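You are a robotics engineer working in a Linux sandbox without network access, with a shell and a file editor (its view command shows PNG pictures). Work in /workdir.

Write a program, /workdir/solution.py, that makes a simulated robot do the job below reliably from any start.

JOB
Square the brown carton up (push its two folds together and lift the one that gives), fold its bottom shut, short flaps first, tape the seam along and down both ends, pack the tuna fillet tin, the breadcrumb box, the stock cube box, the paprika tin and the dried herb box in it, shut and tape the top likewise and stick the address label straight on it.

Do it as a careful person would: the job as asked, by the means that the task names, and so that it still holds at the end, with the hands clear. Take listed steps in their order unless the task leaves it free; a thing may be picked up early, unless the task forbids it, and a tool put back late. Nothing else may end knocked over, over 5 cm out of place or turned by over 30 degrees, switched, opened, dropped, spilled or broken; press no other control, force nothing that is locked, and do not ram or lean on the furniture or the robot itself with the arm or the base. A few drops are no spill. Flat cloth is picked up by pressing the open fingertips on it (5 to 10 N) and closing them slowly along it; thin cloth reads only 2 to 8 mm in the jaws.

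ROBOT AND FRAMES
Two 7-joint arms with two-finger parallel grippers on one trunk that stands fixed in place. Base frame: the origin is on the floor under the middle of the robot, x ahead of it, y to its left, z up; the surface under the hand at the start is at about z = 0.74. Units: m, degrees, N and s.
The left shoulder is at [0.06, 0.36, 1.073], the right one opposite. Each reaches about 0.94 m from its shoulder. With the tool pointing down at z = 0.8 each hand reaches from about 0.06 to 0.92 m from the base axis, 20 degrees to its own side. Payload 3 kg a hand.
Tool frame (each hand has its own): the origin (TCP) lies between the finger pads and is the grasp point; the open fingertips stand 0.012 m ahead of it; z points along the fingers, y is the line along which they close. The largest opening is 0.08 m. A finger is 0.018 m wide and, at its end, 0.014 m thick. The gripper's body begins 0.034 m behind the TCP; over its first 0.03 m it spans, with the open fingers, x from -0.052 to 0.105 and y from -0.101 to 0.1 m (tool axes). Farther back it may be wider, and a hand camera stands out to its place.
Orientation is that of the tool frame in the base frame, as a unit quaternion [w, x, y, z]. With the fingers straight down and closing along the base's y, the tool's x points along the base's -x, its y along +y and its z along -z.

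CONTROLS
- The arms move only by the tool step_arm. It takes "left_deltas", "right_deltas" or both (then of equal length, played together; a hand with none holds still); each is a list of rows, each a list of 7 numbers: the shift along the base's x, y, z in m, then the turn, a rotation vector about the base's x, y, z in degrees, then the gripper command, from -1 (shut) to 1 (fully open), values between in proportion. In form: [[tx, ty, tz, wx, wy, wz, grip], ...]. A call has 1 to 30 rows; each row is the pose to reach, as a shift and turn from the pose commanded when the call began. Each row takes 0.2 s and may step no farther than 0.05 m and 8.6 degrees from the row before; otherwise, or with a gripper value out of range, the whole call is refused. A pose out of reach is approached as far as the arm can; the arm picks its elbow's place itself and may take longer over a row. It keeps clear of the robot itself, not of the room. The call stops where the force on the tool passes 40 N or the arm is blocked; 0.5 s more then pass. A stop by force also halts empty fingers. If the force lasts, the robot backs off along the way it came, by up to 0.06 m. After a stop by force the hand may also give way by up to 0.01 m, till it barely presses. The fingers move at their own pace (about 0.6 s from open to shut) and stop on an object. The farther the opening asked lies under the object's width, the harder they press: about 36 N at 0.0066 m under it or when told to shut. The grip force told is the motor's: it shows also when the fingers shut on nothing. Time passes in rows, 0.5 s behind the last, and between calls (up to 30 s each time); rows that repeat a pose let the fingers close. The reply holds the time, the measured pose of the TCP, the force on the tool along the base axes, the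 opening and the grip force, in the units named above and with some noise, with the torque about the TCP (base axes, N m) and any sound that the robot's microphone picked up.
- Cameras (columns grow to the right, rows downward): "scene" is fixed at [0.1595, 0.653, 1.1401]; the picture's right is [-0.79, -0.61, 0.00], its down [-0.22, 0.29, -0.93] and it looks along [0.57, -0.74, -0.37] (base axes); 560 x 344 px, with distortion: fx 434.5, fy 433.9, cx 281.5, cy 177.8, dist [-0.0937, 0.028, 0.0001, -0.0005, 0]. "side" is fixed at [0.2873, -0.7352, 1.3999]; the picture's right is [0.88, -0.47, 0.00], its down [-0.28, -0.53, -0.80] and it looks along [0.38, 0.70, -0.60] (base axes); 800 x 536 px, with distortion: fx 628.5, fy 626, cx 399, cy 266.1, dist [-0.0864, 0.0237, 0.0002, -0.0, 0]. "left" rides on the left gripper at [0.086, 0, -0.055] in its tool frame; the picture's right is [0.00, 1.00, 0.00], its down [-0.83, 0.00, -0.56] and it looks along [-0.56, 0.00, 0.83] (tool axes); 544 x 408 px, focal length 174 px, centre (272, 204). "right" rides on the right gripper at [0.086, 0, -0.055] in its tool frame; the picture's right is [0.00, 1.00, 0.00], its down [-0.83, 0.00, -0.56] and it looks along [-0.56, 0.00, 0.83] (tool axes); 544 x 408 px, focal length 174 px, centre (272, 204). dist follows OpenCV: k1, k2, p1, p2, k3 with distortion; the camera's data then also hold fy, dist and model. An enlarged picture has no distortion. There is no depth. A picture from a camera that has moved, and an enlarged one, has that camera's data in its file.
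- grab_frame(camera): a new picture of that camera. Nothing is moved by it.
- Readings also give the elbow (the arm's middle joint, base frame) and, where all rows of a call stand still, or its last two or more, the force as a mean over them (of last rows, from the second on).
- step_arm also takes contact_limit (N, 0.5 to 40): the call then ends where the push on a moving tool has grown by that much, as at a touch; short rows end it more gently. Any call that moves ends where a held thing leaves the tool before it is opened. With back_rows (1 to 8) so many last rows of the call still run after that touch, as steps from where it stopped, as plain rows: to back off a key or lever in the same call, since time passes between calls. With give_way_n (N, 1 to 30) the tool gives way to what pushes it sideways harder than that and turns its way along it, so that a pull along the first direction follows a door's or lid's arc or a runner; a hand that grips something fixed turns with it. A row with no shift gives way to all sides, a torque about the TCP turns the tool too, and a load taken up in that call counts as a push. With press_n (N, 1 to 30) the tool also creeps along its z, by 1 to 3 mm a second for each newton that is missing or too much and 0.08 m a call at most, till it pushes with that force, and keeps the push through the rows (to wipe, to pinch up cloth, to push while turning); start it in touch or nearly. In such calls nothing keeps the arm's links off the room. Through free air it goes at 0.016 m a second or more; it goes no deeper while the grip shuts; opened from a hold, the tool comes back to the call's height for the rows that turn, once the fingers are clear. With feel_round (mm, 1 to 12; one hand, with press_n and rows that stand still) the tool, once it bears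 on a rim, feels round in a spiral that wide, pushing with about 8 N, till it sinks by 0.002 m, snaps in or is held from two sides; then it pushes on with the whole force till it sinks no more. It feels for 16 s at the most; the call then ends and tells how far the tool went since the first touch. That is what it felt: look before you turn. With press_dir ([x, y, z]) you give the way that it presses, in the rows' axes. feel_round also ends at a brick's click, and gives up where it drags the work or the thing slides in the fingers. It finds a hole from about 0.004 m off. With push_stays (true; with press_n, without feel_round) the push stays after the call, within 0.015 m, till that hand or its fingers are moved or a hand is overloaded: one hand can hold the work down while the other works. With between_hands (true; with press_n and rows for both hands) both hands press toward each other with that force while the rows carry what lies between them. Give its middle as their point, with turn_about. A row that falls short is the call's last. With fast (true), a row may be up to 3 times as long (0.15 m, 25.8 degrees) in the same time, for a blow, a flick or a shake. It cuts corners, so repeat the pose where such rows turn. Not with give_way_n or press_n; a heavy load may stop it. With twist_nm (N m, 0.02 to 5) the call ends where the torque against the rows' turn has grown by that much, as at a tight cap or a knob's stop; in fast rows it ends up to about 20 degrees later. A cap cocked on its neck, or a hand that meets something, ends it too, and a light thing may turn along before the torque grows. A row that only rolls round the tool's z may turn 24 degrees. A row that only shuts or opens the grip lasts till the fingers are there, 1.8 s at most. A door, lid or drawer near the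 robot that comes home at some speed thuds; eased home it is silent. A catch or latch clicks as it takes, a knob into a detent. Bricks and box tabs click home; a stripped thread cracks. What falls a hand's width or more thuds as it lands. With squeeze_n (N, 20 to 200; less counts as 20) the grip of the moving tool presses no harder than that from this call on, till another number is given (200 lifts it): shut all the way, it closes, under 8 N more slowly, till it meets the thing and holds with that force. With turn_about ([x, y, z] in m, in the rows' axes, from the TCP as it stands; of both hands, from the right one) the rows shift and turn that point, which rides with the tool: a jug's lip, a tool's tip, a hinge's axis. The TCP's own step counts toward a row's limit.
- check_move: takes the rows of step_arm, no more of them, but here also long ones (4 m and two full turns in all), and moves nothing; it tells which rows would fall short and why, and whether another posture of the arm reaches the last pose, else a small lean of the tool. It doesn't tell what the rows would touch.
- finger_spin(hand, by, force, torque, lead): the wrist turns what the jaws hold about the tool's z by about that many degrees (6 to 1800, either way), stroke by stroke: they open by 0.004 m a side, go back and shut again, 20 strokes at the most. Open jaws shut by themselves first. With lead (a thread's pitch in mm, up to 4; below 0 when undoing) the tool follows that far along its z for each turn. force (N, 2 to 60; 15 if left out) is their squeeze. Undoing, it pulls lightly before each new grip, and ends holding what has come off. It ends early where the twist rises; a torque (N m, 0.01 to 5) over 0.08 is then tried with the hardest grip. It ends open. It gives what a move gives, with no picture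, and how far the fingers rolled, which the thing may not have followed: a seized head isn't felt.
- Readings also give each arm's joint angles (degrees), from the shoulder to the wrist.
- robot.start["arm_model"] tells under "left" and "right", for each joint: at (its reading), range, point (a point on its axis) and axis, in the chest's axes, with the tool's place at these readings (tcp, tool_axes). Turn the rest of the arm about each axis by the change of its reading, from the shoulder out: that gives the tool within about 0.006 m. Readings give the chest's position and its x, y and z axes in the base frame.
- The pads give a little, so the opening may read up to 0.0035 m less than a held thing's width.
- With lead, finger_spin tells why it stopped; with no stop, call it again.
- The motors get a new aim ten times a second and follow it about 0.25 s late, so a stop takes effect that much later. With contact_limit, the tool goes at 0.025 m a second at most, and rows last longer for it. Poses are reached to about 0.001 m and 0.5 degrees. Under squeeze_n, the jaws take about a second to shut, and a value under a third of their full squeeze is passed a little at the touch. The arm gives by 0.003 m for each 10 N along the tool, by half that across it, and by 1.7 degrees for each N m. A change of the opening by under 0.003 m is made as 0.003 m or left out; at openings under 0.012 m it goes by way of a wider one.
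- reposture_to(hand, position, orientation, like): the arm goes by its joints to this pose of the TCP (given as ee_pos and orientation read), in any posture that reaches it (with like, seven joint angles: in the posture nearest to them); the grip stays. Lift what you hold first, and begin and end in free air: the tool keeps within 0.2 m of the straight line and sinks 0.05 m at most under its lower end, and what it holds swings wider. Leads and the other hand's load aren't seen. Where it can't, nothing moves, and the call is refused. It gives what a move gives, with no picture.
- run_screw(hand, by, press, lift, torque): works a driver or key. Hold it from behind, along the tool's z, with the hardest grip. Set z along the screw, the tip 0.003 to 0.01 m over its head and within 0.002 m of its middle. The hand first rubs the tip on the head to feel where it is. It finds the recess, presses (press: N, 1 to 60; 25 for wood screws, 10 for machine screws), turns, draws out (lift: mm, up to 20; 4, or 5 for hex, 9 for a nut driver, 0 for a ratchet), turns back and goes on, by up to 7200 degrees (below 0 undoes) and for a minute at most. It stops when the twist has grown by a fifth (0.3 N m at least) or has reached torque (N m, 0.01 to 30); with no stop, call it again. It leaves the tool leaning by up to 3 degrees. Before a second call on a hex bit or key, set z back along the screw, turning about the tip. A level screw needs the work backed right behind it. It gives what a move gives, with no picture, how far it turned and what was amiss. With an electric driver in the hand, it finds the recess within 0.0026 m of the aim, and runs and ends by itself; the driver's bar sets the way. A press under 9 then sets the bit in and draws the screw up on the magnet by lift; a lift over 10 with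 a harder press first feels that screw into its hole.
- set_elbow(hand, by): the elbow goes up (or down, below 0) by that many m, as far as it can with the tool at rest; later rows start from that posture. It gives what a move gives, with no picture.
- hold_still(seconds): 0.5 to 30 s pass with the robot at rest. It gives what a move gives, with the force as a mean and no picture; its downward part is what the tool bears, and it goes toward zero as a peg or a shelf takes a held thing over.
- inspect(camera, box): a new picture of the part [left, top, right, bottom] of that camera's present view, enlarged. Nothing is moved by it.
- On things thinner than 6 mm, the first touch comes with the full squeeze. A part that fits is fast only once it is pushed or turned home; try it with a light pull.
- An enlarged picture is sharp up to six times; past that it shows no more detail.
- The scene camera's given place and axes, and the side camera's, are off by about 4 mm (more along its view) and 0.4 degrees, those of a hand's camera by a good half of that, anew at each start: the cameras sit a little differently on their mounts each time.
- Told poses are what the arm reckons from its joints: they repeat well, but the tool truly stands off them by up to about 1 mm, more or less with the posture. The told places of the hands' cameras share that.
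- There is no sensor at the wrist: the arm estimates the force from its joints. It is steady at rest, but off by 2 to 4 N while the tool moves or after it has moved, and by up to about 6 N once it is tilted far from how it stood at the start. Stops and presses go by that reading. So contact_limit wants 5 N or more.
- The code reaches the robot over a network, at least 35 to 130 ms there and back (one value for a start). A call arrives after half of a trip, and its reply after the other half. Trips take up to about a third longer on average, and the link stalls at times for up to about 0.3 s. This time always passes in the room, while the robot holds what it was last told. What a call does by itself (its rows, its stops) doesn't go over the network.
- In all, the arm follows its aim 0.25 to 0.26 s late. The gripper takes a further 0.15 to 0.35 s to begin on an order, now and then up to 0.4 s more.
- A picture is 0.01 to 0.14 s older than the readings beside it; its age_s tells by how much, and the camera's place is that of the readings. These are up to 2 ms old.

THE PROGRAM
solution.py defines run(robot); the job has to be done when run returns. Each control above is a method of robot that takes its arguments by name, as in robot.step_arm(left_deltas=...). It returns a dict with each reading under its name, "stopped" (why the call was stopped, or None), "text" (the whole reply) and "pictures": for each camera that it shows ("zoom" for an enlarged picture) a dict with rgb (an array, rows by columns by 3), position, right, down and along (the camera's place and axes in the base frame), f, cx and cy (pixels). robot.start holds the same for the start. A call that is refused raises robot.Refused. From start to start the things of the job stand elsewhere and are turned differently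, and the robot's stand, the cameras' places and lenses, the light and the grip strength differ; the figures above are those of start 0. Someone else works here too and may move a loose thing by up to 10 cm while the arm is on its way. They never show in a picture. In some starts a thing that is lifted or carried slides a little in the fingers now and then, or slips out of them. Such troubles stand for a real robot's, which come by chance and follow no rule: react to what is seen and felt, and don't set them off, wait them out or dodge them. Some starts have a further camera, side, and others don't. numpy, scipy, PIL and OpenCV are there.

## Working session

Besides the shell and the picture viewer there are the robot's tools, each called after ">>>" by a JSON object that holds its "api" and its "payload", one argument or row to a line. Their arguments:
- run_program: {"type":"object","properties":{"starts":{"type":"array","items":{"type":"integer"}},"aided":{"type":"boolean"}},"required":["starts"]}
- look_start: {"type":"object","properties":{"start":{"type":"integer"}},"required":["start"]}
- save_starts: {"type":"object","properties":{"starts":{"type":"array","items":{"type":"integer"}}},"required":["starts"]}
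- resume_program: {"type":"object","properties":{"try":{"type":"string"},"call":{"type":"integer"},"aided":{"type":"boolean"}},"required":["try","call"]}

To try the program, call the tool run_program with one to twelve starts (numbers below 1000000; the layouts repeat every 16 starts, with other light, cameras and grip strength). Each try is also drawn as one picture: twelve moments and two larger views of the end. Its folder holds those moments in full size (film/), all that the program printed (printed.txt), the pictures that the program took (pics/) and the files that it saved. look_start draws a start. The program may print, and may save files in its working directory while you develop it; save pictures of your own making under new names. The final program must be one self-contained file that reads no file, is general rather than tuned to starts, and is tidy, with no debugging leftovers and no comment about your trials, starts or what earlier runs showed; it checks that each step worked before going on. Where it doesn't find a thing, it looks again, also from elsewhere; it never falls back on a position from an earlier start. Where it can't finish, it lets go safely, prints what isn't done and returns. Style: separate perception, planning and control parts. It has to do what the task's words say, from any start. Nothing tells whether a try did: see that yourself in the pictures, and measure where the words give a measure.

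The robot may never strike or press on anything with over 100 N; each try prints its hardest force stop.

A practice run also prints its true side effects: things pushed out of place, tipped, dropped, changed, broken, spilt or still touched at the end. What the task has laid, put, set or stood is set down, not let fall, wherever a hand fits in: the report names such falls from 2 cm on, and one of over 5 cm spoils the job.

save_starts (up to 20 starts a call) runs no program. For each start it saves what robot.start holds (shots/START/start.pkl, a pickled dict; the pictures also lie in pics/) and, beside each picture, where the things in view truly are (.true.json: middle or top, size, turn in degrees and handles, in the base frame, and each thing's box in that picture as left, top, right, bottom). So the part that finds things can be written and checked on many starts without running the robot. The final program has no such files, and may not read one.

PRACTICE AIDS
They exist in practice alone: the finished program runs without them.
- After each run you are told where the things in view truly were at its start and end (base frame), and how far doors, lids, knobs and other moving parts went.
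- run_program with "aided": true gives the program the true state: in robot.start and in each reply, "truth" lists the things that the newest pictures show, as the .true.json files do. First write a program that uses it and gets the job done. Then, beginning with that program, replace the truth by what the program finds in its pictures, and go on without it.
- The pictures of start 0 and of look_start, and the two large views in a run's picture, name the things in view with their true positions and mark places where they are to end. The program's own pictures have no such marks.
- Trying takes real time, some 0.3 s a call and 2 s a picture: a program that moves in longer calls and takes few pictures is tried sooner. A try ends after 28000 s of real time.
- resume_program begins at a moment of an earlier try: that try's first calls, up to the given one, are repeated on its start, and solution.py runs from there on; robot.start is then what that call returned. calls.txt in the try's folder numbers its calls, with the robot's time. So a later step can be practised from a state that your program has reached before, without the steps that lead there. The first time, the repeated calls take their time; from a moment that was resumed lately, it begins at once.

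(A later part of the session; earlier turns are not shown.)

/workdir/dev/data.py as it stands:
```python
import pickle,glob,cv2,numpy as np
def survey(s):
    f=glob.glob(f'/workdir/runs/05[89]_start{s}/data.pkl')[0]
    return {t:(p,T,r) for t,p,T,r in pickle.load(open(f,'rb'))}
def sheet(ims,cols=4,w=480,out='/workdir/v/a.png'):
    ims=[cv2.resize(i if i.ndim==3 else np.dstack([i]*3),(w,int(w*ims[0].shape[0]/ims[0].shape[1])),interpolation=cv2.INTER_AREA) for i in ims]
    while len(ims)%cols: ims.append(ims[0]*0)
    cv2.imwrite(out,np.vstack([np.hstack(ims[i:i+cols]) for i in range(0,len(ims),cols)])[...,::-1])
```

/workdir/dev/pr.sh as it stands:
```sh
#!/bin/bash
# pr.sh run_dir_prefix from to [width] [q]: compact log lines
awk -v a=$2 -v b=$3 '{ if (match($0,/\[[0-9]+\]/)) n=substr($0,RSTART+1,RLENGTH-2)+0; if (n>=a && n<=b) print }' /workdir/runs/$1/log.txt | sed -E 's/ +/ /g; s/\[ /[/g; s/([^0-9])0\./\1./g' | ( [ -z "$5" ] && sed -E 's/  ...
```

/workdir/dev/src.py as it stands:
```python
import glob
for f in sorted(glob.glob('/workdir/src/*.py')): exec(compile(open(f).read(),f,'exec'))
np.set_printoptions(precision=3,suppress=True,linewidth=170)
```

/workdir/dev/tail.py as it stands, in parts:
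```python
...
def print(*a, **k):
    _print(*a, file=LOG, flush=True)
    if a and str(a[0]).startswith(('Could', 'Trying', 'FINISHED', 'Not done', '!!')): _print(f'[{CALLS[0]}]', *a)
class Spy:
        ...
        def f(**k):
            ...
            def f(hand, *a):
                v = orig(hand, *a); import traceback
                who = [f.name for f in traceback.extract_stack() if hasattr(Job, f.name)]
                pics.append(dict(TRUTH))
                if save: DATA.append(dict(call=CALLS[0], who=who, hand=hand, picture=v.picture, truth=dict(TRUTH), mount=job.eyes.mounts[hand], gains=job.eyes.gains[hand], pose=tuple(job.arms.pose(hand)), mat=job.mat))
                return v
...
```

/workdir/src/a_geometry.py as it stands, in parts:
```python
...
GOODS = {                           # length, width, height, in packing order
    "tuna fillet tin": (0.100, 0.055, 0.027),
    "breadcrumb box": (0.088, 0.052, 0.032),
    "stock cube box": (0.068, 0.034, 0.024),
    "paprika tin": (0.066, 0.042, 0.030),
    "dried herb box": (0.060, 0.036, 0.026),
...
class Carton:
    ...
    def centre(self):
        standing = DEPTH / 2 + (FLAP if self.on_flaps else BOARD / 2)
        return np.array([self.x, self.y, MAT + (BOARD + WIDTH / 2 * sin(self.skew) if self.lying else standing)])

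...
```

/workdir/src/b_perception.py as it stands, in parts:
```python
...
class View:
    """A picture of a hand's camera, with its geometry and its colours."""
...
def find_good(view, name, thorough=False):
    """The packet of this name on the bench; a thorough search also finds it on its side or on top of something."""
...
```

>>> {"api": "run_program", "payload": {
  "starts": [108,107,110,100,98,102,109,105]
}}

```text
start 108: the program ran to its end; ended at 1765 s after 858 calls; force stops 0; side effects: none; picture: runs/083_start108/film.png
truly, at the start (base frame, m): brown carton middle [0.678, -0.299, 0.744], turned -106.0 degrees; tuna fillet tin middle [0.596, 0.073, 0.753], turned -79.0 degrees; brown carton inside top [0.64, -0.288, 0.82], turned -106.0 degrees; breadcrumb box middle [0.712, 0.04, 0.756], turned 124.0 degrees; stock cube box middle [0.845, 0.116, 0.752], turned 122.0 degrees; paprika tin middle [0.572, -0.064, 0.755], turned 25.0 degrees; dried herb box middle [0.734, -0.083, 0.753], turned -177.0 degrees; address label middle [0.817, -0.008, 0.815], turned -91.0 degrees; brown carton back bottom flap middle [0.555, -0.419, 0.753], turned to 0.0 degrees (shut 90.0, open 0.0); brown carton back wall middle [0.636, -0.443, 0.753], turned to 178.0 degrees (shut 90.0, open 0.0); brown carton front bottom flap middle [0.598, -0.276, 0.744], turned to 0.0 degrees (shut 90.0, open 0.0); brown carton right bottom flap middle [0.549, -0.454, 0.746], turned to -0.0 degrees (shut 90.0, open 0.0); brown carton left bottom flap middle [0.611, -0.243, 0.75], turned to 0.0 degrees (shut 90.0, open 0.0); brown carton left wall middle [0.688, -0.266, 0.75], turned to 2.0 degrees (shut 90.0, open 0.0); brown carton back top flap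 middle [0.716, -0.467, 0.753], turned to 0.0 degrees (shut 90.0, open 0.0); brown carton front top flap middle [0.758, -0.323, 0.744], turned to 0.0 degrees (shut 90.0, open 0.0)
truly, at the end (base frame, m): brown carton middle [0.642, -0.337, 0.79], turned 0.0 degrees; tuna fillet tin middle [0.693, -0.416, 0.763], turned 0.0 degrees; brown carton inside top [0.642, -0.414, 0.75], turned 0.0 degrees; breadcrumb box middle [0.588, -0.413, 0.765], turned -1.0 degrees; stock cube box middle [0.933, 0.096, 0.752], turned 121.0 degrees; paprika tin middle [0.572, -0.064, 0.755], turned 25.0 degrees; dried herb box middle [0.734, -0.083, 0.753], turned -177.0 degrees; address label middle [0.817, -0.008, 0.815], turned -91.0 degrees; brown carton back top flap middle [0.638, -0.529, 0.838], turned to -84.7 degrees (shut 90.0, open 0.0); brown carton left top flap middle [0.528, -0.414, 0.87], turned to 0.0 degrees (shut 90.0, open 0.0); brown carton right top flap middle [0.752, -0.414, 0.87], turned to 0.1 degrees (shut 90.0, open 0.0); brown carton back wall middle [0.638, -0.491, 0.789], turned to 88.8 degrees (shut 90.0, open 0.0); red tape gun middle [0.756, -0.666, 0.769], turned 19.0 degrees; stepped side middle [0.735, 0.46, 0.835], turned 0.0 degrees; stepped side middle [0.735, 0.415, 0.835], turned 0.0 degrees; brown carton left wall middle [0.528, -0.414, 0.79], turned to 91.2 degrees (shut 90.0, open 0.0)
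truly, parts that move: brown carton back bottom flap turns from 90 (shut) to 0 (open) degrees: 0 at the start, -87.1 to 90.3 on the way, 89.8 at the end; brown carton back wall turns from 90 (shut) to 0 (open) degrees: 178 at the start, 45 to 178 on the way, 88.8 at the end; brown carton front bottom flap turns from 90 (shut) to 0 (open) degrees: 0 at the start, -89 to 90.3 on the way, 89.8 at the end; brown carton right bottom flap turns from 90 (shut) to 0 (open) degrees: -0 at the start, -0 to 119.5 on the way, 89.7 at the end; brown carton left bottom flap turns from 90 (shut) to 0 (open) degrees: 0 at the start, 0 to 119.7 on the way, 89.7 at the end; brown carton left wall turns from 90 (shut) to 0 (open) degrees: 2 at the start, 2 to 135 on the way, 91.2 at the end; brown carton back top flap turns from 90 (shut) to 0 (open) degrees: 0 at the start, -162.7 to 5.7 on the way, -84.7 at the end; brown carton front top flap turns from 90 (shut) to 0 (open) degrees: 0 at the start, -160.5 to 3.1 on the way, -83.7 at the end
[439] Could not pack the stock cube box: it does not get into the carton.
[648] Could not pack the stock cube box: it does not get into the carton.
[856] Could not pack the stock cube box: it does not get into the carton.

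start 107: the program ran to its end; ended at 1662 s after 831 calls; force stops 0; side effects: none; picture: runs/083_start107/film.png
truly, at the start (base frame, m): brown carton middle [0.675, -0.288, 0.744], turned -69.0 degrees; tuna fillet tin middle [0.668, 0.066, 0.753], turned -104.0 degrees; brown carton inside top [0.638, -0.302, 0.82], turned -69.0 degrees; breadcrumb box middle [0.868, 0.083, 0.756], turned -29.0 degrees; stock cube box middle [0.564, -0.014, 0.752], turned -113.0 degrees; paprika tin middle [0.662, -0.07, 0.755], turned -114.0 degrees; dried herb box middle [0.753, -0.055, 0.753], turned -115.0 degrees; address label middle [0.842, -0.043, 0.815], turned -90.0 degrees; slim hot pepper tuna can middle [0.605, 0.213, 0.768], turned -65.0 degrees; brown carton left bottom flap middle [0.588, -0.283, 0.75], turned to 0.0 degrees (shut 90.0, open 0.0); slim sweet corn tuna can middle [0.688, 0.213, 0.768], turned -65.0 degrees; brown carton front bottom flap middle [0.597, -0.318, 0.744], turned to 0.0 degrees (shut 90.0, open 0.0); slim sweet corn tuna can middle [0.605, 0.295, 0.768], turned -125.0 degrees; slim sweet pepper tuna can middle [0.688, 0.295, 0.768], turned -45.0 degrees; slim sweet pepper tuna can middle [0.771, 0.213, 0.768], turned -125.0 degrees; brown carton back bottom flap middle [0.65, -0.458, 0.753], turned to 0.0 degrees (shut 90.0, open 0.0)
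truly, at the end (base frame, m): brown carton middle [0.635, -0.336, 0.79], turned 1.0 degrees; tuna fillet tin middle [0.69, -0.415, 0.763], turned -179.0 degrees; brown carton inside top [0.636, -0.413, 0.75], turned 1.0 degrees; breadcrumb box middle [0.949, 0.058, 0.756], turned -27.0 degrees; stock cube box middle [0.564, -0.014, 0.752], turned -113.0 degrees; paprika tin middle [0.662, -0.07, 0.755], turned -114.0 degrees; dried herb box middle [0.753, -0.055, 0.753], turned -115.0 degrees; address label middle [0.842, -0.043, 0.815], turned -90.0 degrees; brown carton back top flap middle [0.639, -0.528, 0.839], turned to -83.6 degrees (shut 90.0, open 0.0); brown carton right top flap middle [0.749, -0.412, 0.87], turned to 0.0 degrees (shut 90.0, open 0.0); brown carton left top flap middle [0.525, -0.415, 0.87], turned to 0.0 degrees (shut 90.0, open 0.0); brown carton back wall middle [0.639, -0.49, 0.789], turned to 90.7 degrees (shut 90.0, open 0.0); stepped side middle [0.735, 0.46, 0.835], turned 0.0 degrees; red tape gun middle [0.771, -0.673, 0.769], turned 17.0 degrees; stepped side middle [0.735, 0.415, 0.835], turned 0.0 degrees; brown carton right wall middle [0.749, -0.412, 0.79], turned to 89.3 degrees (shut 90.0, open 0.0)
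truly, parts that move: brown carton left bottom flap turns from 90 (shut) to 0 (open) degrees: 0 at the start, 0 to 119.8 on the way, 89.7 at the end; brown carton front bottom flap turns from 90 (shut) to 0 (open) degrees: 0 at the start, -88.1 to 90.3 on the way, 89.8 at the end; brown carton back bottom flap turns from 90 (shut) to 0 (open) degrees: 0 at the start, -87.5 to 90.3 on the way, 89.8 at the end; brown carton left wall turns from 90 (shut) to 0 (open) degrees: 2 at the start, 2 to 135 on the way, 89.3 at the end; brown carton right bottom flap turns from 90 (shut) to 0 (open) degrees: -0 at the start, -0 to 120 on the way, 89.7 at the end; brown carton back wall turns from 90 (shut) to 0 (open) degrees: 178 at the start, 45 to 178 on the way, 90.7 at the end; brown carton left top flap turns from 90 (shut) to 0 (open) degrees: 0 at the start, 0 to 0 on the way, 0 at the end; brown carton front top flap turns from 90 (shut) to 0 (open) degrees: 0 at the start, -162.3 to 3.3 on the way, -84.6 at the end
[413] Could not pack the breadcrumb box: it does not get into the carton.
[621] Could not pack the breadcrumb box: it does not get into the carton.
[829] Could not pack the breadcrumb box: it does not get into the carton.

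start 110: the program ran to its end; ended at 975 s after 459 calls; force stops 0; side effects: none; picture: runs/083_start110/film.png
truly, at the start (base frame, m): brown carton middle [0.692, -0.336, 0.744], turned -90.0 degrees; tuna fillet tin middle [0.591, 0.018, 0.753], turned -126.0 degrees; brown carton inside top [0.652, -0.336, 0.82], turned -90.0 degrees; breadcrumb box middle [0.708, 0.046, 0.756], turned -103.0 degrees; stock cube box middle [0.546, -0.128, 0.752], turned -86.0 degrees; paprika tin middle [0.61, -0.102, 0.755], turned 83.0 degrees; dried herb box middle [0.75, -0.07, 0.753], turned -74.0 degrees; address label middle [0.838, -0.078, 0.815], turned -103.0 degrees; slim hot pepper tuna can middle [0.605, 0.163, 0.768], turned -65.0 degrees; brown carton left bottom flap middle [0.612, -0.301, 0.75], turned to 0.0 degrees (shut 90.0, open 0.0); brown carton front bottom flap middle [0.608, -0.336, 0.744], turned to 0.0 degrees (shut 90.0, open 0.0); slim sweet corn tuna can middle [0.688, 0.163, 0.768], turned -65.0 degrees; brown carton back bottom flap middle [0.609, -0.486, 0.753], turned to 0.0 degrees (shut 90.0, open 0.0); slim sweet corn tuna can middle [0.605, 0.245, 0.768], turned -125.0 degrees; slim sweet pepper tuna can middle [0.771, 0.163, 0.768], turned -125.0 degrees; brown carton left wall middle [0.692, -0.301, 0.75], turned to 2.0 degrees (shut 90.0, open 0.0)
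truly, at the end (base frame, m): brown carton middle [0.634, -0.238, 0.789], turned 1.0 degrees; tuna fillet tin middle [0.685, -0.314, 0.763], turned -179.0 degrees; brown carton inside top [0.635, -0.314, 0.75], turned 1.0 degrees; breadcrumb box middle [0.577, -0.315, 0.765], turned 1.0 degrees; stock cube box middle [0.631, -0.365, 0.757], turned 0.0 degrees; paprika tin middle [0.637, -0.325, 0.794], turned 90.0 degrees; dried herb box middle [0.632, -0.261, 0.758], turned -180.0 degrees; address label middle [0.642, -0.282, 0.837], turned -89.0 degrees; red tape gun middle [0.709, -0.732, 0.769], turned 1.0 degrees; brown carton back top flap middle [0.629, -0.353, 0.835], turned to 90.0 degrees (shut 90.0, open 0.0); brown carton back wall middle [0.63, -0.391, 0.789], turned to 87.8 degrees (shut 90.0, open 0.0); stepped side middle [0.735, 0.41, 0.835], turned 0.0 degrees; brown carton left top flap middle [0.558, -0.317, 0.831], turned to 89.9 degrees (shut 90.0, open 0.0); brown carton right top flap middle [0.706, -0.312, 0.831], turned to 89.9 degrees (shut 90.0, open 0.0); stepped side middle [0.735, 0.365, 0.835], turned 0.0 degrees; brown carton front top flap middle [0.634, -0.276, 0.835], turned to 90.3 degrees (shut 90.0, open 0.0)
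truly, parts that move: brown carton left bottom flap turns from 90 (shut) to 0 (open) degrees: 0 at the start, 0 to 118.9 on the way, 89.7 at the end; brown carton front bottom flap turns from 90 (shut) to 0 (open) degrees: 0 at the start, -89.3 to 90.3 on the way, 90 at the end; brown carton back bottom flap turns from 90 (shut) to 0 (open) degrees: 0 at the start, -87.1 to 90.3 on the way, 90 at the end; brown carton left wall turns from 90 (shut) to 0 (open) degrees: 2 at the start, 2 to 92.4 on the way, 92.2 at the end; brown carton back wall turns from 90 (shut) to 0 (open) degrees: 178 at the start, 45 to 178 on the way, 87.8 at the end; brown carton right bottom flap turns from 90 (shut) to 0 (open) degrees: -0 at the start, -0 to 120.9 on the way, 89.7 at the end; brown carton right wall turns from 90 (shut) to 0 (open) degrees: 2 at the start, 2 to 135 on the way, 92.2 at the end; brown carton back top flap turns from 90 (shut) to 0 (open) degrees: 0 at the start, -161.2 to 90.3 on the way, 90 at the end
[459] FINISHED 459

start 100: the program ran to its end; ended at 952 s after 464 calls; force stops 0; side effects: none; picture: runs/083_start100/film.png
truly, at the start (base frame, m): brown carton middle [0.693, -0.178, 0.744], turned -62.0 degrees; tuna fillet tin middle [0.589, 0.153, 0.753], turned 93.0 degrees; brown carton inside top [0.658, -0.196, 0.82], turned -62.0 degrees; breadcrumb box middle [0.671, 0.191, 0.756], turned -101.0 degrees; stock cube box middle [0.557, 0.036, 0.752], turned -88.0 degrees; paprika tin middle [0.644, 0.052, 0.755], turned -87.0 degrees; dried herb box middle [0.724, 0.049, 0.753], turned -106.0 degrees; address label middle [0.852, 0.086, 0.815], turned -68.0 degrees; slim hot pepper tuna can middle [0.605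, 0.313, 0.768], turned -65.0 degrees; slim sweet corn tuna can middle [0.688, 0.313, 0.768], turned -65.0 degrees; slim sweet corn tuna can middle [0.605, 0.395, 0.768], turned -125.0 degrees; slim sweet pepper tuna can middle [0.688, 0.395, 0.768], turned -45.0 degrees; brown carton left bottom flap middle [0.606, -0.184, 0.75], turned to 0.0 degrees (shut 90.0, open 0.0); slim sweet pepper tuna can middle [0.771, 0.313, 0.768], turned -125.0 degrees; brown carton front bottom flap middle [0.619, -0.217, 0.744], turned to 0.0 degrees (shut 90.0, open 0.0); slim hot pepper tuna can middle [0.771, 0.395, 0.768], turned -45.0 degrees
truly, at the end (base frame, m): brown carton middle [0.635, -0.164, 0.789], turned 2.0 degrees; tuna fillet tin middle [0.689, -0.238, 0.763], turned 2.0 degrees; brown carton inside top [0.637, -0.24, 0.75], turned 2.0 degrees; breadcrumb box middle [0.589, -0.241, 0.766], turned 1.0 degrees; stock cube box middle [0.638, -0.292, 0.757], turned 1.0 degrees; paprika tin middle [0.645, -0.252, 0.793], turned -88.0 degrees; dried herb box middle [0.636, -0.187, 0.758], turned -179.0 degrees; address label middle [0.635, -0.211, 0.837], turned -89.0 degrees; stepped side middle [0.735, 0.56, 0.835], turned 0.0 degrees; stepped side middle [0.735, 0.515, 0.835], turned 0.0 degrees; red tape gun middle [0.715, -0.58, 0.769], turned 18.0 degrees; header sign middle [0.735, 0.47, 0.778], turned -180.0 degrees; red plug middle [0.575, -0.725, 0.746], turned -90.0 degrees; panel rest middle [0.735, 0.515, 0.75], turned -90.0 degrees; video lamp middle [0.815, -0.785, 0.842], turned -90.0 degrees; red lead middle [0.678, -0.795, 0.743]
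truly, parts that move: brown carton left bottom flap turns from 90 (shut) to 0 (open) degrees: 0 at the start, 0 to 120.5 on the way, 89.7 at the end; brown carton front bottom flap turns from 90 (shut) to 0 (open) degrees: 0 at the start, -88.2 to 90.3 on the way, 90 at the end; brown carton back bottom flap turns from 90 (shut) to 0 (open) degrees: 0 at the start, -87.2 to 90.3 on the way, 90 at the end; brown carton right bottom flap turns from 90 (shut) to 0 (open) degrees: -0 at the start, -0 to 119.4 on the way, 89.7 at the end; brown carton back wall turns from 90 (shut) to 0 (open) degrees: 178 at the start, 45.9 to 178 on the way, 89 at the end; brown carton left wall turns from 90 (shut) to 0 (open) degrees: 2 at the start, 2 to 91.1 on the way, 91 at the end; brown carton left top flap turns from 90 (shut) to 0 (open) degrees: 0 at the start, 0 to 119 on the way, 90 at the end; brown carton front top flap turns from 90 (shut) to 0 (open) degrees: 0 at the start, -162.2 to 90.3 on the way, 90.3 at the end
[464] FINISHED 464

start 98: the program ran to its end; ended at 1034 s after 485 calls; force stops 0; side effects: none; picture: runs/083_start98/film.png
truly, at the start (base frame, m): brown carton middle [0.71, -0.24, 0.744], turned -57.0 degrees; tuna fillet tin middle [0.567, 0.155, 0.753], turned 94.0 degrees; brown carton inside top [0.677, -0.262, 0.82], turned -57.0 degrees; breadcrumb box middle [0.68, 0.085, 0.756], turned -113.0 degrees; stock cube box middle [0.661, -0.015, 0.752], turned 171.0 degrees; paprika tin middle [0.803, 0.175, 0.755], turned 84.0 degrees; dried herb box middle [0.556, 0.008, 0.753], turned 7.0 degrees; address label middle [0.785, 0.039, 0.815], turned -101.0 degrees; brown carton left bottom flap middle [0.624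, -0.254, 0.75], turned to 0.0 degrees (shut 90.0, open 0.0); brown carton front bottom flap middle [0.639, -0.286, 0.744], turned to 0.0 degrees (shut 90.0, open 0.0); brown carton left wall middle [0.691, -0.211, 0.75], turned to 2.0 degrees (shut 90.0, open 0.0); brown carton back bottom flap middle [0.72, -0.412, 0.753], turned to 0.0 degrees (shut 90.0, open 0.0); brown carton right bottom flap middle [0.743, -0.439, 0.746], turned to -0.0 degrees (shut 90.0, open 0.0); brown carton left top flap middle [0.758, -0.168, 0.75], turned to 0.0 degrees (shut 90.0, open 0.0); slim sweet corn tuna can middle [0.605, 0.345, 0.768], turned -125.0 degrees; brown carton back wall middle [0.791, -0.366, 0.753], turned to 178.0 degrees (shut 90.0, open 0.0)
truly, at the end (base frame, m): brown carton middle [0.631, -0.214, 0.789], turned 3.0 degrees; tuna fillet tin middle [0.684, -0.288, 0.763], turned 3.0 degrees; brown carton inside top [0.636, -0.29, 0.75], turned 3.0 degrees; breadcrumb box middle [0.575, -0.294, 0.765], turned 4.0 degrees; stock cube box middle [0.634, -0.342, 0.757], turned -177.0 degrees; paprika tin middle [0.636, -0.3, 0.794], turned 93.0 degrees; dried herb box middle [0.629, -0.239, 0.758], turned 3.0 degrees; address label middle [0.633, -0.261, 0.837], turned -87.0 degrees; stepped side middle [0.735, 0.51, 0.835], turned 0.0 degrees; stepped side middle [0.735, 0.465, 0.835], turned 0.0 degrees; red tape gun middle [0.785, -0.624, 0.769], turned 24.0 degrees; red plug middle [0.576, -0.775, 0.746], turned -90.0 degrees; header sign middle [0.735, 0.42, 0.778], turned -180.0 degrees; panel rest middle [0.735, 0.465, 0.75], turned -90.0 degrees; brown carton back top flap middle [0.632, -0.329, 0.835], turned to 90.0 degrees (shut 90.0, open 0.0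); brown carton back wall middle [0.634, -0.367, 0.789], turned to 87.7 degrees (shut 90.0, open 0.0)
truly, parts that move: brown carton left bottom flap turns from 90 (shut) to 0 (open) degrees: 0 at the start, 0 to 120 on the way, 89.7 at the end; brown carton front bottom flap turns from 90 (shut) to 0 (open) degrees: 0 at the start, -88.4 to 90.3 on the way, 90 at the end; brown carton left wall turns from 90 (shut) to 0 (open) degrees: 2 at the start, 2 to 135 on the way, 92.3 at the end; brown carton back bottom flap turns from 90 (shut) to 0 (open) degrees: 0 at the start, -87.7 to 90.3 on the way, 90 at the end; brown carton right bottom flap turns from 90 (shut) to 0 (open) degrees: -0 at the start, -0 to 121 on the way, 89.7 at the end; brown carton left top flap turns from 90 (shut) to 0 (open) degrees: 0 at the start, 0 to 120.4 on the way, 90 at the end; brown carton back wall turns from 90 (shut) to 0 (open) degrees: 178 at the start, 45 to 178 on the way, 87.7 at the end; brown carton front top flap turns from 90 (shut) to 0 (open) degrees: 0 at the start, -161 to 90.3 on the way, 90.3 at the end
[214] Trying again: the fingers land on something.
[485] FINISHED 485

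start 102: the program ran to its end; ended at 1137 s after 543 calls; force stops 0; side effects: none; picture: runs/083_start102/film.png
truly, at the start (base frame, m): brown carton middle [0.659, -0.234, 0.744], turned -106.0 degrees; tuna fillet tin middle [0.569, 0.104, 0.753], turned -80.0 degrees; brown carton inside top [0.621, -0.224, 0.82], turned -106.0 degrees; breadcrumb box middle [0.697, 0.167, 0.756], turned -19.0 degrees; stock cube box middle [0.537, -0.009, 0.752], turned -64.0 degrees; paprika tin middle [0.761, -0.068, 0.757], turned -178.0 degrees; dried herb box middle [0.68, 0.047, 0.753], turned 168.0 degrees; address label middle [0.83, 0.069, 0.815], turned -78.0 degrees; brown carton back bottom flap middle [0.538, -0.356, 0.753], turned to 0.0 degrees (shut 90.0, open 0.0); brown carton right bottom flap middle [0.532, -0.391, 0.746], turned to -0.0 degrees (shut 90.0, open 0.0); brown carton back wall middle [0.619, -0.379, 0.753], turned to 178.0 degrees (shut 90.0, open 0.0); brown carton front bottom flap middle [0.578, -0.212, 0.744], turned to 0.0 degrees (shut 90.0, open 0.0); brown carton right wall middle [0.609, -0.413, 0.746], turned to 2.0 degrees (shut 90.0, open 0.0); brown carton left bottom flap middle [0.591, -0.179, 0.75], turned to 0.0 degrees (shut 90.0, open 0.0); slim hot pepper tuna can middle [0.605, 0.263, 0.768], turned -65.0 degrees; brown carton left wall middle [0.668, -0.201, 0.75], turned to 2.0 degrees (shut 90.0, open 0.0)
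truly, at the end (base frame, m): brown carton middle [0.638, -0.219, 0.789], turned 0.0 degrees; tuna fillet tin middle [0.693, -0.299, 0.763], turned -179.0 degrees; brown carton inside top [0.639, -0.296, 0.75], turned 0.0 degrees; breadcrumb box middle [0.586, -0.299, 0.766], turned 180.0 degrees; stock cube box middle [0.636, -0.349, 0.759], turned 1.0 degrees; paprika tin middle [0.643, -0.308, 0.793], turned -91.0 degrees; dried herb box middle [0.636, -0.246, 0.758], turned -179.0 degrees; address label middle [0.637, -0.268, 0.837], turned -90.0 degrees; stepped side middle [0.735, 0.51, 0.835], turned 0.0 degrees; red tape gun middle [0.74, -0.618, 0.769], turned 7.0 degrees; stepped side middle [0.735, 0.465, 0.835], turned 0.0 degrees; header sign middle [0.735, 0.42, 0.778], turned -180.0 degrees; red plug middle [0.576, -0.775, 0.746], turned -90.0 degrees; brown carton back top flap middle [0.634, -0.335, 0.835], turned to 90.1 degrees (shut 90.0, open 0.0); panel rest middle [0.735, 0.465, 0.75], turned -90.0 degrees; brown carton back wall middle [0.635, -0.373, 0.789], turned to 88.3 degrees (shut 90.0, open 0.0)
truly, parts that move: brown carton back bottom flap turns from 90 (shut) to 0 (open) degrees: 0 at the start, -86.8 to 90.3 on the way, 90 at the end; brown carton right bottom flap turns from 90 (shut) to 0 (open) degrees: -0 at the start, -0 to 119.4 on the way, 89.7 at the end; brown carton back wall turns from 90 (shut) to 0 (open) degrees: 178 at the start, 45.1 to 178 on the way, 88.3 at the end; brown carton front bottom flap turns from 90 (shut) to 0 (open) degrees: 0 at the start, -89 to 90.3 on the way, 90 at the end; brown carton right wall turns from 90 (shut) to 0 (open) degrees: 2 at the start, 2 to 134.9 on the way, 91.7 at the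 end; brown carton left bottom flap turns from 90 (shut) to 0 (open) degrees: 0 at the start, 0 to 119.6 on the way, 89.7 at the end; brown carton left wall turns from 90 (shut) to 0 (open) degrees: 2 at the start, 2 to 91.9 on the way, 91.7 at the end; brown carton back top flap turns from 90 (shut) to 0 (open) degrees: 0 at the start, -160.4 to 90.3 on the way, 90.1 at the end
[307] Trying again: the fingers shut on nothing.
[543] FINISHED 543

start 109: the program ran to its end; ended at 335 s after 149 calls; force stops 0; side effects: none; picture: runs/083_start109/film.png
truly, at the start (base frame, m): brown carton middle [0.752, -0.209, 0.744], turned -93.0 degrees; tuna fillet tin middle [0.575, 0.111, 0.753], turned -83.0 degrees; brown carton inside top [0.713, -0.207, 0.82], turned -93.0 degrees; breadcrumb box middle [0.672, 0.137, 0.756], turned -65.0 degrees; stock cube box middle [0.71, 0.022, 0.752], turned -50.0 degrees; paprika tin middle [0.608, -0.023, 0.755], turned 4.0 degrees; dried herb box middle [0.78, 0.153, 0.753], turned -176.0 degrees; address label middle [0.84, 0.001, 0.815], turned -101.0 degrees; slim hot pepper tuna can middle [0.605, 0.263, 0.768], turned -65.0 degrees; slim sweet corn tuna can middle [0.688, 0.263, 0.768], turned -65.0 degrees; slim sweet corn tuna can middle [0.605, 0.345, 0.768], turned -125.0 degrees; slim sweet pepper tuna can middle [0.688, 0.345, 0.768], turned -45.0 degrees; slim sweet pepper tuna can middle [0.771, 0.263, 0.768], turned -125.0 degrees; brown carton back bottom flap middle [0.661, -0.355, 0.753], turned to 0.0 degrees (shut 90.0, open 0.0); brown carton front bottom flap middle [0.669, -0.205, 0.744], turned to 0.0 degrees (shut 90.0, open 0.0); brown carton left bottom flap middle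 [0.674, -0.17, 0.75], turned to 0.0 degrees (shut 90.0, open 0.0)
truly, at the end (base frame, m): brown carton middle [0.619, -0.228, 0.863], turned -179.0 degrees; tuna fillet tin middle [0.575, 0.111, 0.753], turned -83.0 degrees; brown carton inside top [0.621, -0.304, 0.903], turned -179.0 degrees; breadcrumb box middle [0.672, 0.137, 0.756], turned -65.0 degrees; stock cube box middle [0.71, 0.022, 0.752], turned -50.0 degrees; paprika tin middle [0.608, -0.023, 0.755], turned 4.0 degrees; dried herb box middle [0.78, 0.153, 0.753], turned -176.0 degrees; address label middle [0.84, 0.001, 0.815], turned -101.0 degrees; brown carton back bottom flap middle [0.622, -0.351, 0.932], turned to 52.4 degrees (shut 90.0, open 0.0); brown carton back wall middle [0.622, -0.381, 0.863], turned to 90.1 degrees (shut 90.0, open 0.0); stepped side middle [0.735, 0.51, 0.835], turned 0.0 degrees; stepped side middle [0.735, 0.465, 0.835], turned 0.0 degrees; brown carton left bottom flap middle [0.694, -0.303, 0.907], turned to 87.1 degrees (shut 90.0, open 0.0); brown carton right bottom flap middle [0.547, -0.306, 0.907], turned to 87.1 degrees (shut 90.0, open 0.0); header sign middle [0.735, 0.42, 0.778], turned -180.0 degrees; red plug middle [0.575, -0.775, 0.746], turned -90.0 degrees
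truly, parts that move: brown carton back bottom flap turns from 90 (shut) to 0 (open) degrees: 0 at the start, -87.7 to 90.3 on the way, 52.4 at the end; brown carton front bottom flap turns from 90 (shut) to 0 (open) degrees: 0 at the start, -88.6 to 90.3 on the way, 52.4 at the end; brown carton left bottom flap turns from 90 (shut) to 0 (open) degrees: 0 at the start, 0 to 120 on the way, 87.1 at the end; brown carton right bottom flap turns from 90 (shut) to 0 (open) degrees: -0 at the start, -0 to 119.6 on the way, 87.1 at the end; brown carton back wall turns from 90 (shut) to 0 (open) degrees: 178 at the start, 45 to 178 on the way, 90.1 at the end; brown carton left wall turns from 90 (shut) to 0 (open) degrees: 2 at the start, 2 to 92.4 on the way, 89.9 at the end; brown carton right wall turns from 90 (shut) to 0 (open) degrees: 2 at the start, 2 to 135 on the way, 89.9 at the end; brown carton right top flap turns from 90 (shut) to 0 (open) degrees: -0 at the start, -0 to 0.1 on the way, 0.1 at the end
[103] Trying again: stopped in row 16 (right hand): the held thing left the tool; the commanded pose is now the measured one.
[118] Could not shut and tape the bottom: the tape gun is not to be seen.
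[133] Could not shut and tape the bottom: the tape gun is not to be seen.
[147] Could not shut and tape the bottom: the tape gun is not to be seen.

start 105: the program ran to its end; ended at 975 s after 470 calls; force stops 0; side effects: none; picture: runs/083_start105/film.png
truly, at the start (base frame, m): brown carton middle [0.653, -0.238, 0.744], turned -65.0 degrees; tuna fillet tin middle [0.6, 0.126, 0.753], turned -72.0 degrees; brown carton inside top [0.617, -0.254, 0.82], turned -65.0 degrees; breadcrumb box middle [0.714, 0.103, 0.756], turned -109.0 degrees; stock cube box middle [0.562, 0.006, 0.752], turned 157.0 degrees; paprika tin middle [0.642, -0.015, 0.755], turned -99.0 degrees; dried herb box middle [0.723, -0.014, 0.753], turned 32.0 degrees; address label middle [0.858, 0.052, 0.815], turned -102.0 degrees; slim hot pepper tuna can middle [0.605, 0.263, 0.768], turned -65.0 degrees; slim sweet corn tuna can middle [0.688, 0.263, 0.768], turned -65.0 degrees; slim sweet pepper tuna can middle [0.771, 0.263, 0.768], turned -125.0 degrees; slim sweet corn tuna can middle [0.605, 0.345, 0.768], turned -125.0 degrees; slim sweet pepper tuna can middle [0.688, 0.345, 0.768], turned -45.0 degrees; brown carton left bottom flap middle [0.565, -0.239, 0.75], turned to 0.0 degrees (shut 90.0, open 0.0); brown carton front bottom flap middle [0.577, -0.273, 0.744], turned to 0.0 degrees (shut 90.0, open 0.0); slim hot pepper tuna can middle [0.771, 0.345, 0.768], turned -45.0 degrees
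truly, at the end (base frame, m): brown carton middle [0.632, -0.216, 0.789], turned 1.0 degrees; tuna fillet tin middle [0.682, -0.293, 0.763], turned 1.0 degrees; brown carton inside top [0.634, -0.293, 0.75], turned 1.0 degrees; breadcrumb box middle [0.574, -0.294, 0.765], turned 1.0 degrees; stock cube box middle [0.631, -0.343, 0.757], turned -178.0 degrees; paprika tin middle [0.635, -0.302, 0.794], turned -89.0 degrees; dried herb box middle [0.629, -0.24, 0.758], turned 1.0 degrees; address label middle [0.63, -0.263, 0.837], turned -89.0 degrees; stepped side middle [0.735, 0.51, 0.835], turned 0.0 degrees; stepped side middle [0.735, 0.465, 0.835], turned 0.0 degrees; red tape gun middle [0.778, -0.608, 0.769], turned 12.0 degrees; header sign middle [0.735, 0.42, 0.778], turned -180.0 degrees; red plug middle [0.576, -0.775, 0.746], turned -90.0 degrees; panel rest middle [0.735, 0.465, 0.75], turned -90.0 degrees; brown carton back top flap middle [0.629, -0.332, 0.835], turned to 90.0 degrees (shut 90.0, open 0.0); brown carton back wall middle [0.63, -0.37, 0.789], turned to 87.9 degrees (shut 90.0, open 0.0)
truly, parts that move: brown carton left bottom flap turns from 90 (shut) to 0 (open) degrees: 0 at the start, 0 to 119 on the way, 89.7 at the end; brown carton front bottom flap turns from 90 (shut) to 0 (open) degrees: 0 at the start, -88.7 to 90.3 on the way, 90 at the end; brown carton left wall turns from 90 (shut) to 0 (open) degrees: 2 at the start, 2 to 135 on the way, 92.1 at the end; brown carton back bottom flap turns from 90 (shut) to 0 (open) degrees: 0 at the start, -87 to 90.3 on the way, 90 at the end; brown carton back wall turns from 90 (shut) to 0 (open) degrees: 178 at the start, 45 to 178 on the way, 87.9 at the end; brown carton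 right bottom flap turns from 90 (shut) to 0 (open) degrees: -0 at the start, -0 to 120.7 on the way, 89.7 at the end; brown carton left top flap turns from 90 (shut) to 0 (open) degrees: 0 at the start, 0 to 120.5 on the way, 90 at the end; brown carton front top flap turns from 90 (shut) to 0 (open) degrees: 0 at the start, -163 to 90.3 on the way, 90.3 at the end
[470] FINISHED 470
```

```bash
cd /workdir; dev/pr.sh 083_start109 96 112 170; dev/pr.sh 083_start107 205 236 120;  cd dev; python - <<'EOF'
import pickle
from data import *
ims=[]
for r,a,n in (('108',240,4),('107',215,4),('109',105,4)):
    D=pickle.load(open(f'/workdir/runs/083_start{r}/data.pkl','rb'))
    L=[d for d in D if d['call']>=a and d['who'][-1] in('search','look_closely')][:n]
    print([(d['call'],d['who'][-1]) for d in L]); ims+=[d['picture']['rgb'] for d in L]
sheet(ims,4,420)
EOF
```

```text
 [96] take_gun R p[.736 -.659 .922] F[0 0 0] o50 g0 
 find_gun [97] Gun(hub=array([.815, -.623, .79 ]), yaw=np.float64(8.037852927372988))
 [98] take_gun R p[.746 -.657 .816] F[1 -1 0] o50 g0 
 [99] take_gun R p[.746 -.657 .772] F[3 1 0] o50 g0 
 [100] take_gun R p[.746 -.657 .771] F[1 0 1] o22 g29 
 [101] take_gun R p[.746 -.658 1.021] F[2 -2 -4] o22 g29 
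 [102] lay_tape R p[.6 -.528 1.121] F[4 2 -6] o22 g29 
 [103] lay_tape R p[.736 -.4 1.12 ] F[2 0 1] o0 g23 heard: thud stopped in row 16 (right hand): the held thing left the tool; the commanded pose is now th
Trying again: stopped in row 16 (right hand): the held thing left the tool; the commanded pose is now the measured one.
 [104] put_gun_down R p[.739 -.537 1.203] F[0 2 -3] o0 g22 right hand out of reach, approached as far as the arm can: row 10 (row 10: the arm is stretched; short by .019 
 [105] put_gun_down R p[.601 -.528 1.151] F[2 0 0] o0 g23 
 [106] put_gun_down R p[.6 -.528 1.151] F[2 0 0] o50 g0 
 [107] put_gun_down R p[.6 -.528 1.05 ] F[1 -1 -1] o50 g0 
 [108] seal L p[.568 -.313 .926] F[1 1 12] o60 g0 
 [109] locate R p[.633 -.488 1.111] F[2 0 -1] o80 g0 
 LOCATE [110] seen (.6325,-.3191) yaw .9 skew 92.1 flaps [90 90 90 90] s.83 | true None
 [111] search R p[.66 -.611 1.051] F[1 0 -1] o80 g0 
 find_gun [112] None
 [207] locate L p[.642 -.048 1.11 ] F[0 2 1] o80 g0 
 LOCATE [207] seen (.6407,-.3186) yaw -.3 skew 90.8 flaps [0 -84 0 -84] s.83 | true None
== 7 pack the tuna fillet tin [207] t=424.4 real 416
 [208] approach R p[.639 -.621 1.08 ] F[0 0 1] o80 g0 
 [209] search L p[.68 .018 1.051] F[1 1 2] o80 g0 
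 [211] look_closely L p[.64 .619 1.081] F[2 1 0] o80 g0 
 [212] look_closely R p[.668 .065 .877] F[1 -2 2] o69 g0 
 [214] pick R p[.669 .066 .817] F[0 0 1] o69 g0 
 [215] pick R p[.668 .067 .766] F[-1 -1 2] o69 g0 
 [216] pick R p[.668 .067 .766] F[0 -1 2] o55 g23 
 [217] pick R p[.668 .067 .846] F[0 -1 -1] o55 g24 
 [218] put R p[.694 -.16 .9 ] F[1 0 -1] o55 g24 
 [219] put R p[.694 -.321 .88 ] F[2 -3 0] o55 g24 
 [220] put R p[.693 -.321 .804] F[2 -1 -2] o55 g24 
 [221] put R p[.693 -.321 .804] F[1 0 0] o65 g0 
 [222] put R p[.693 -.32 .914] F[1 -1 0] o65 g0 
 [223] shows_inside R p[.715 -.32 .956] F[0 -1 -1] o65 g0 
 lies_in [224] True
== 8 pack the breadcrumb box [224] t=462.6 real 443
 [225] approach R p[.639 -.621 1.081] F[0 -1 0] o65 g0 
 [226] search L p[.68 .018 1.05 ] F[1 1 0] o80 g0 
 [228] look_closely L p[.833 .084 .888] F[3 0 0] o0 g18 
 [230] drag L p[.875 .081 .792] F[2 1 0] o0 g17 
 [231] drag L p[.876 .081 .784] F[2 0 1] o0 g17 
 [232] drag L p[.809 .124 .773] F[1 0 0] o0 g17 
 [233] drag L p[.768 .125 .874] F[0 -1 0] o0 g17 
 [234] search L p[.68 .019 1.05 ] F[2 0 0] o80 g0 
 [236] search L p[.62 -.051 1.05 ] F[2 2 1] o80 g0 
[(253, 'search'), (255, 'look_closely'), (261, 'search'), (263, 'search')]
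[(227, 'search'), (229, 'look_closely'), (235, 'search'), (237, 'search')]
[(112, 'search'), (114, 'search'), (116, 'search'), (118, 'search')]
```

View /workdir/v/a.png

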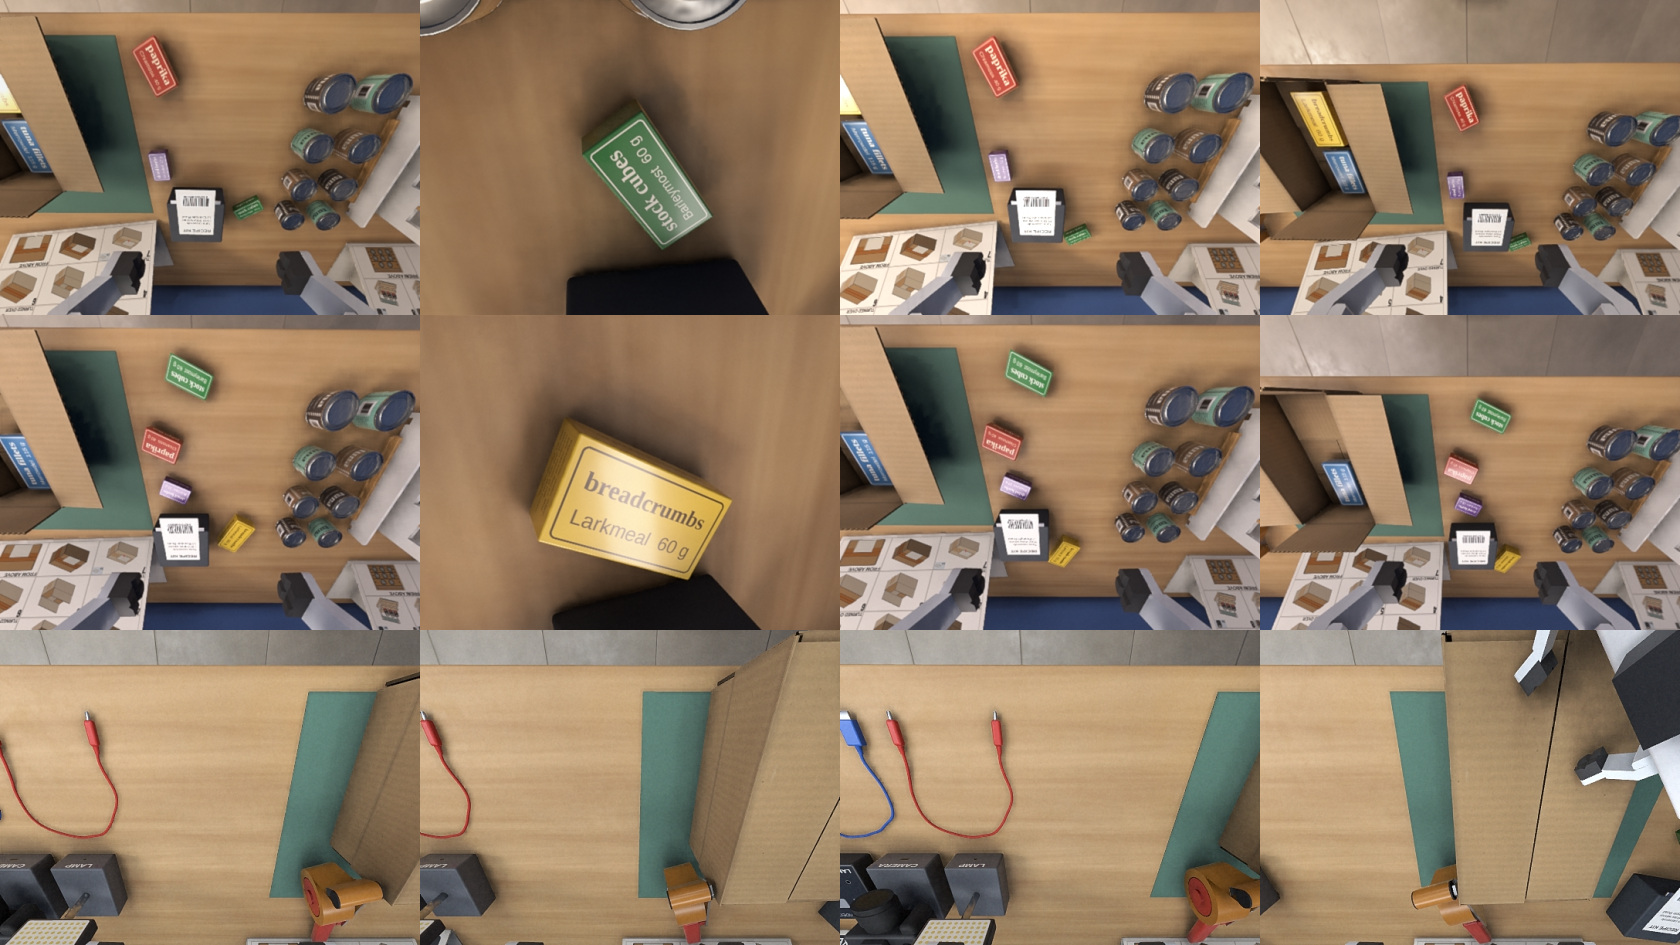

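```bash
cd /workdir; grep -n WORKTOP src/*.py; cd dev; cat > t_far.py <<'EOF'
exec(open('src.py').read())
import pickle,sys
from multiprocessing import Pool
WORKTOP=(0.5,1.0)
def one(f):
    D=pickle.load(open(f,'rb')); out=[]
    for d in [d for d in D if d['who'][-1]=='search' and 'look_at_goods' in d['who']][:14]:
        v=View(d['picture'],d['gains'],d['mount'])
        for n in GOODS:
            b=find_good(v,n,True)
            if b and b.centre[0]>0.895: out.append(f"{d['call']} {n[:5]} {b.centre} {b.yaw%180:.0f} {b.size}")
    return f.split('/')[3],out
for r,out in Pool(4).map(one,sorted(glob.glob('/workdir/runs/07[89]*/data.pkl')+glob.glob('/workdir/runs/08*/data.pkl'))):
    if out: print(r,len(out),*out[:5],sep='\n   ')
EOF
nproc; timeout 560 python t_far.py
```

```text
src/a_geometry.py:29:WORKTOP = (0.50, 0.915)             # the stretch of x where loose things lie
src/b_perception.py:233:        if not (0.4 < area / (length * width) < 5 and middle[0] < WORKTOP[1] and view.shows(outline, 2).all()
2
078_start11
   5
   263 bread [ 0.929 -0.215  0.756] 120 (0.088, 0.052, 0.032)
   280 bread [ 0.93  -0.216  0.756] 119 (0.088, 0.052, 0.032)
   315 bread [ 0.931 -0.215  0.756] 119 (0.088, 0.052, 0.032)
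   329 bread [ 0.932 -0.216  0.756] 120 (0.088, 0.052, 0.032)
   463 bread [ 0.931 -0.215  0.756] 121 (0.088, 0.052, 0.032)
078_start14
   11
   240 bread [ 0.955 -0.314  0.756] 127 (0.088, 0.052, 0.032)
   245 bread [ 0.954 -0.315  0.756] 127 (0.088, 0.052, 0.032)
   250 bread [ 0.956 -0.315  0.756] 127 (0.088, 0.052, 0.032)
   255 bread [ 0.955 -0.315  0.756] 126 (0.088, 0.052, 0.032)
   260 bread [ 0.954 -0.314  0.756] 127 (0.088, 0.052, 0.032)
078_start3
   1
   322 bread [ 0.971 -0.109  0.756] 175 (0.088, 0.052, 0.032)
079_start12
   8
   279 bread [ 0.943 -0.205  0.756] 123 (0.088, 0.052, 0.032)
   287 bread [ 0.94  -0.204  0.756] 120 (0.088, 0.052, 0.032)
   295 bread [ 0.942 -0.204  0.756] 126 (0.088, 0.052, 0.032)
   308 bread [ 0.941 -0.205  0.756] 122 (0.088, 0.052, 0.032)
   325 bread [ 0.941 -0.205  0.756] 120 (0.088, 0.052, 0.032)
080_start10
   1
   283 bread [ 0.989 -0.184  0.756] 118 (0.088, 0.052, 0.032)
080_start7
   6
   239 bread [ 0.968 -0.177  0.756] 120 (0.088, 0.052, 0.032)
   256 bread [ 0.967 -0.177  0.756] 115 (0.088, 0.052, 0.032)
   273 bread [ 0.966 -0.177  0.756] 115 (0.088, 0.052, 0.032)
   281 bread [ 0.968 -0.178  0.756] 117 (0.088, 0.052, 0.032)
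   294 bread [ 0.966 -0.176  0.756] 119 (0.088, 0.052, 0.032)
082_start101
   3
   246 bread [ 0.966 -0.23   0.756] 116 (0.088, 0.052, 0.032)
   296 bread [ 0.969 -0.231  0.756] 117 (0.088, 0.052, 0.032)
   432 bread [ 0.967 -0.23   0.756] 117 (0.088, 0.052, 0.032)
082_start97
   2
   308 bread [ 0.993 -0.2    0.756] 124 (0.088, 0.052, 0.032)
   468 bread [ 0.994 -0.2    0.756] 121 (0.088, 0.052, 0.032)
082_start99
   7
   261 bread [ 0.98  -0.12   0.756] 112 (0.088, 0.052, 0.032)
   278 bread [ 0.979 -0.121  0.756] 66 (0.088, 0.052, 0.032)
   296 bread [ 0.983 -0.115  0.756] 130 (0.088, 0.052, 0.032)
   310 bread [ 0.982 -0.12   0.756] 114 (0.088, 0.052, 0.032)
   322 bread [ 0.986 -0.119  0.756] 122 (0.088, 0.052, 0.032)
083_start100
   4
   267 bread [ 0.971 -0.124  0.756] 119 (0.088, 0.052, 0.032)
   285 bread [ 0.971 -0.124  0.756] 119 (0.088, 0.052, 0.032)
   302 bread [ 0.972 -0.124  0.756] 120 (0.088, 0.052, 0.032)
   442 bread [ 0.973 -0.124  0.756] 119 (0.088, 0.052, 0.032)
083_start102
   2
   345 bread [ 0.984 -0.177  0.756] 127 (0.088, 0.052, 0.032)
   521 bread [ 0.981 -0.177  0.756] 127 (0.088, 0.052, 0.032)
083_start107
   11
   235 bread [0.951 0.055 0.756] 148 (0.088, 0.052, 0.032)
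   237 bread [0.95  0.059 0.756] 158 (0.088, 0.052, 0.032)
   239 bread [0.952 0.057 0.756] 152 (0.088, 0.052, 0.032)
   241 bread [0.951 0.057 0.756] 154 (0.088, 0.052, 0.032)
   255 bread [0.952 0.056 0.756] 151 (0.088, 0.052, 0.032)
083_start108
   16
   253 bread [ 0.944 -0.202  0.756] 126 (0.088, 0.052, 0.032)
   261 bread [ 0.943 -0.203  0.756] 121 (0.088, 0.052, 0.032)
   261 stock [0.932 0.093 0.752] 120 (0.068, 0.034, 0.024)
   263 stock [0.932 0.094 0.752] 125 (0.068, 0.034, 0.024)
   265 bread [ 0.941 -0.211  0.756] 134 (0.088, 0.052, 0.032)
083_start110
   7
   241 bread [ 0.956 -0.317  0.756] 126 (0.088, 0.052, 0.032)
   249 bread [ 0.955 -0.316  0.756] 125 (0.088, 0.052, 0.032)
   266 bread [ 0.956 -0.317  0.756] 125 (0.088, 0.052, 0.032)
   283 bread [ 0.956 -0.317  0.756] 126 (0.088, 0.052, 0.032)
   291 bread [ 0.954 -0.317  0.756] 132 (0.088, 0.052, 0.032)
```

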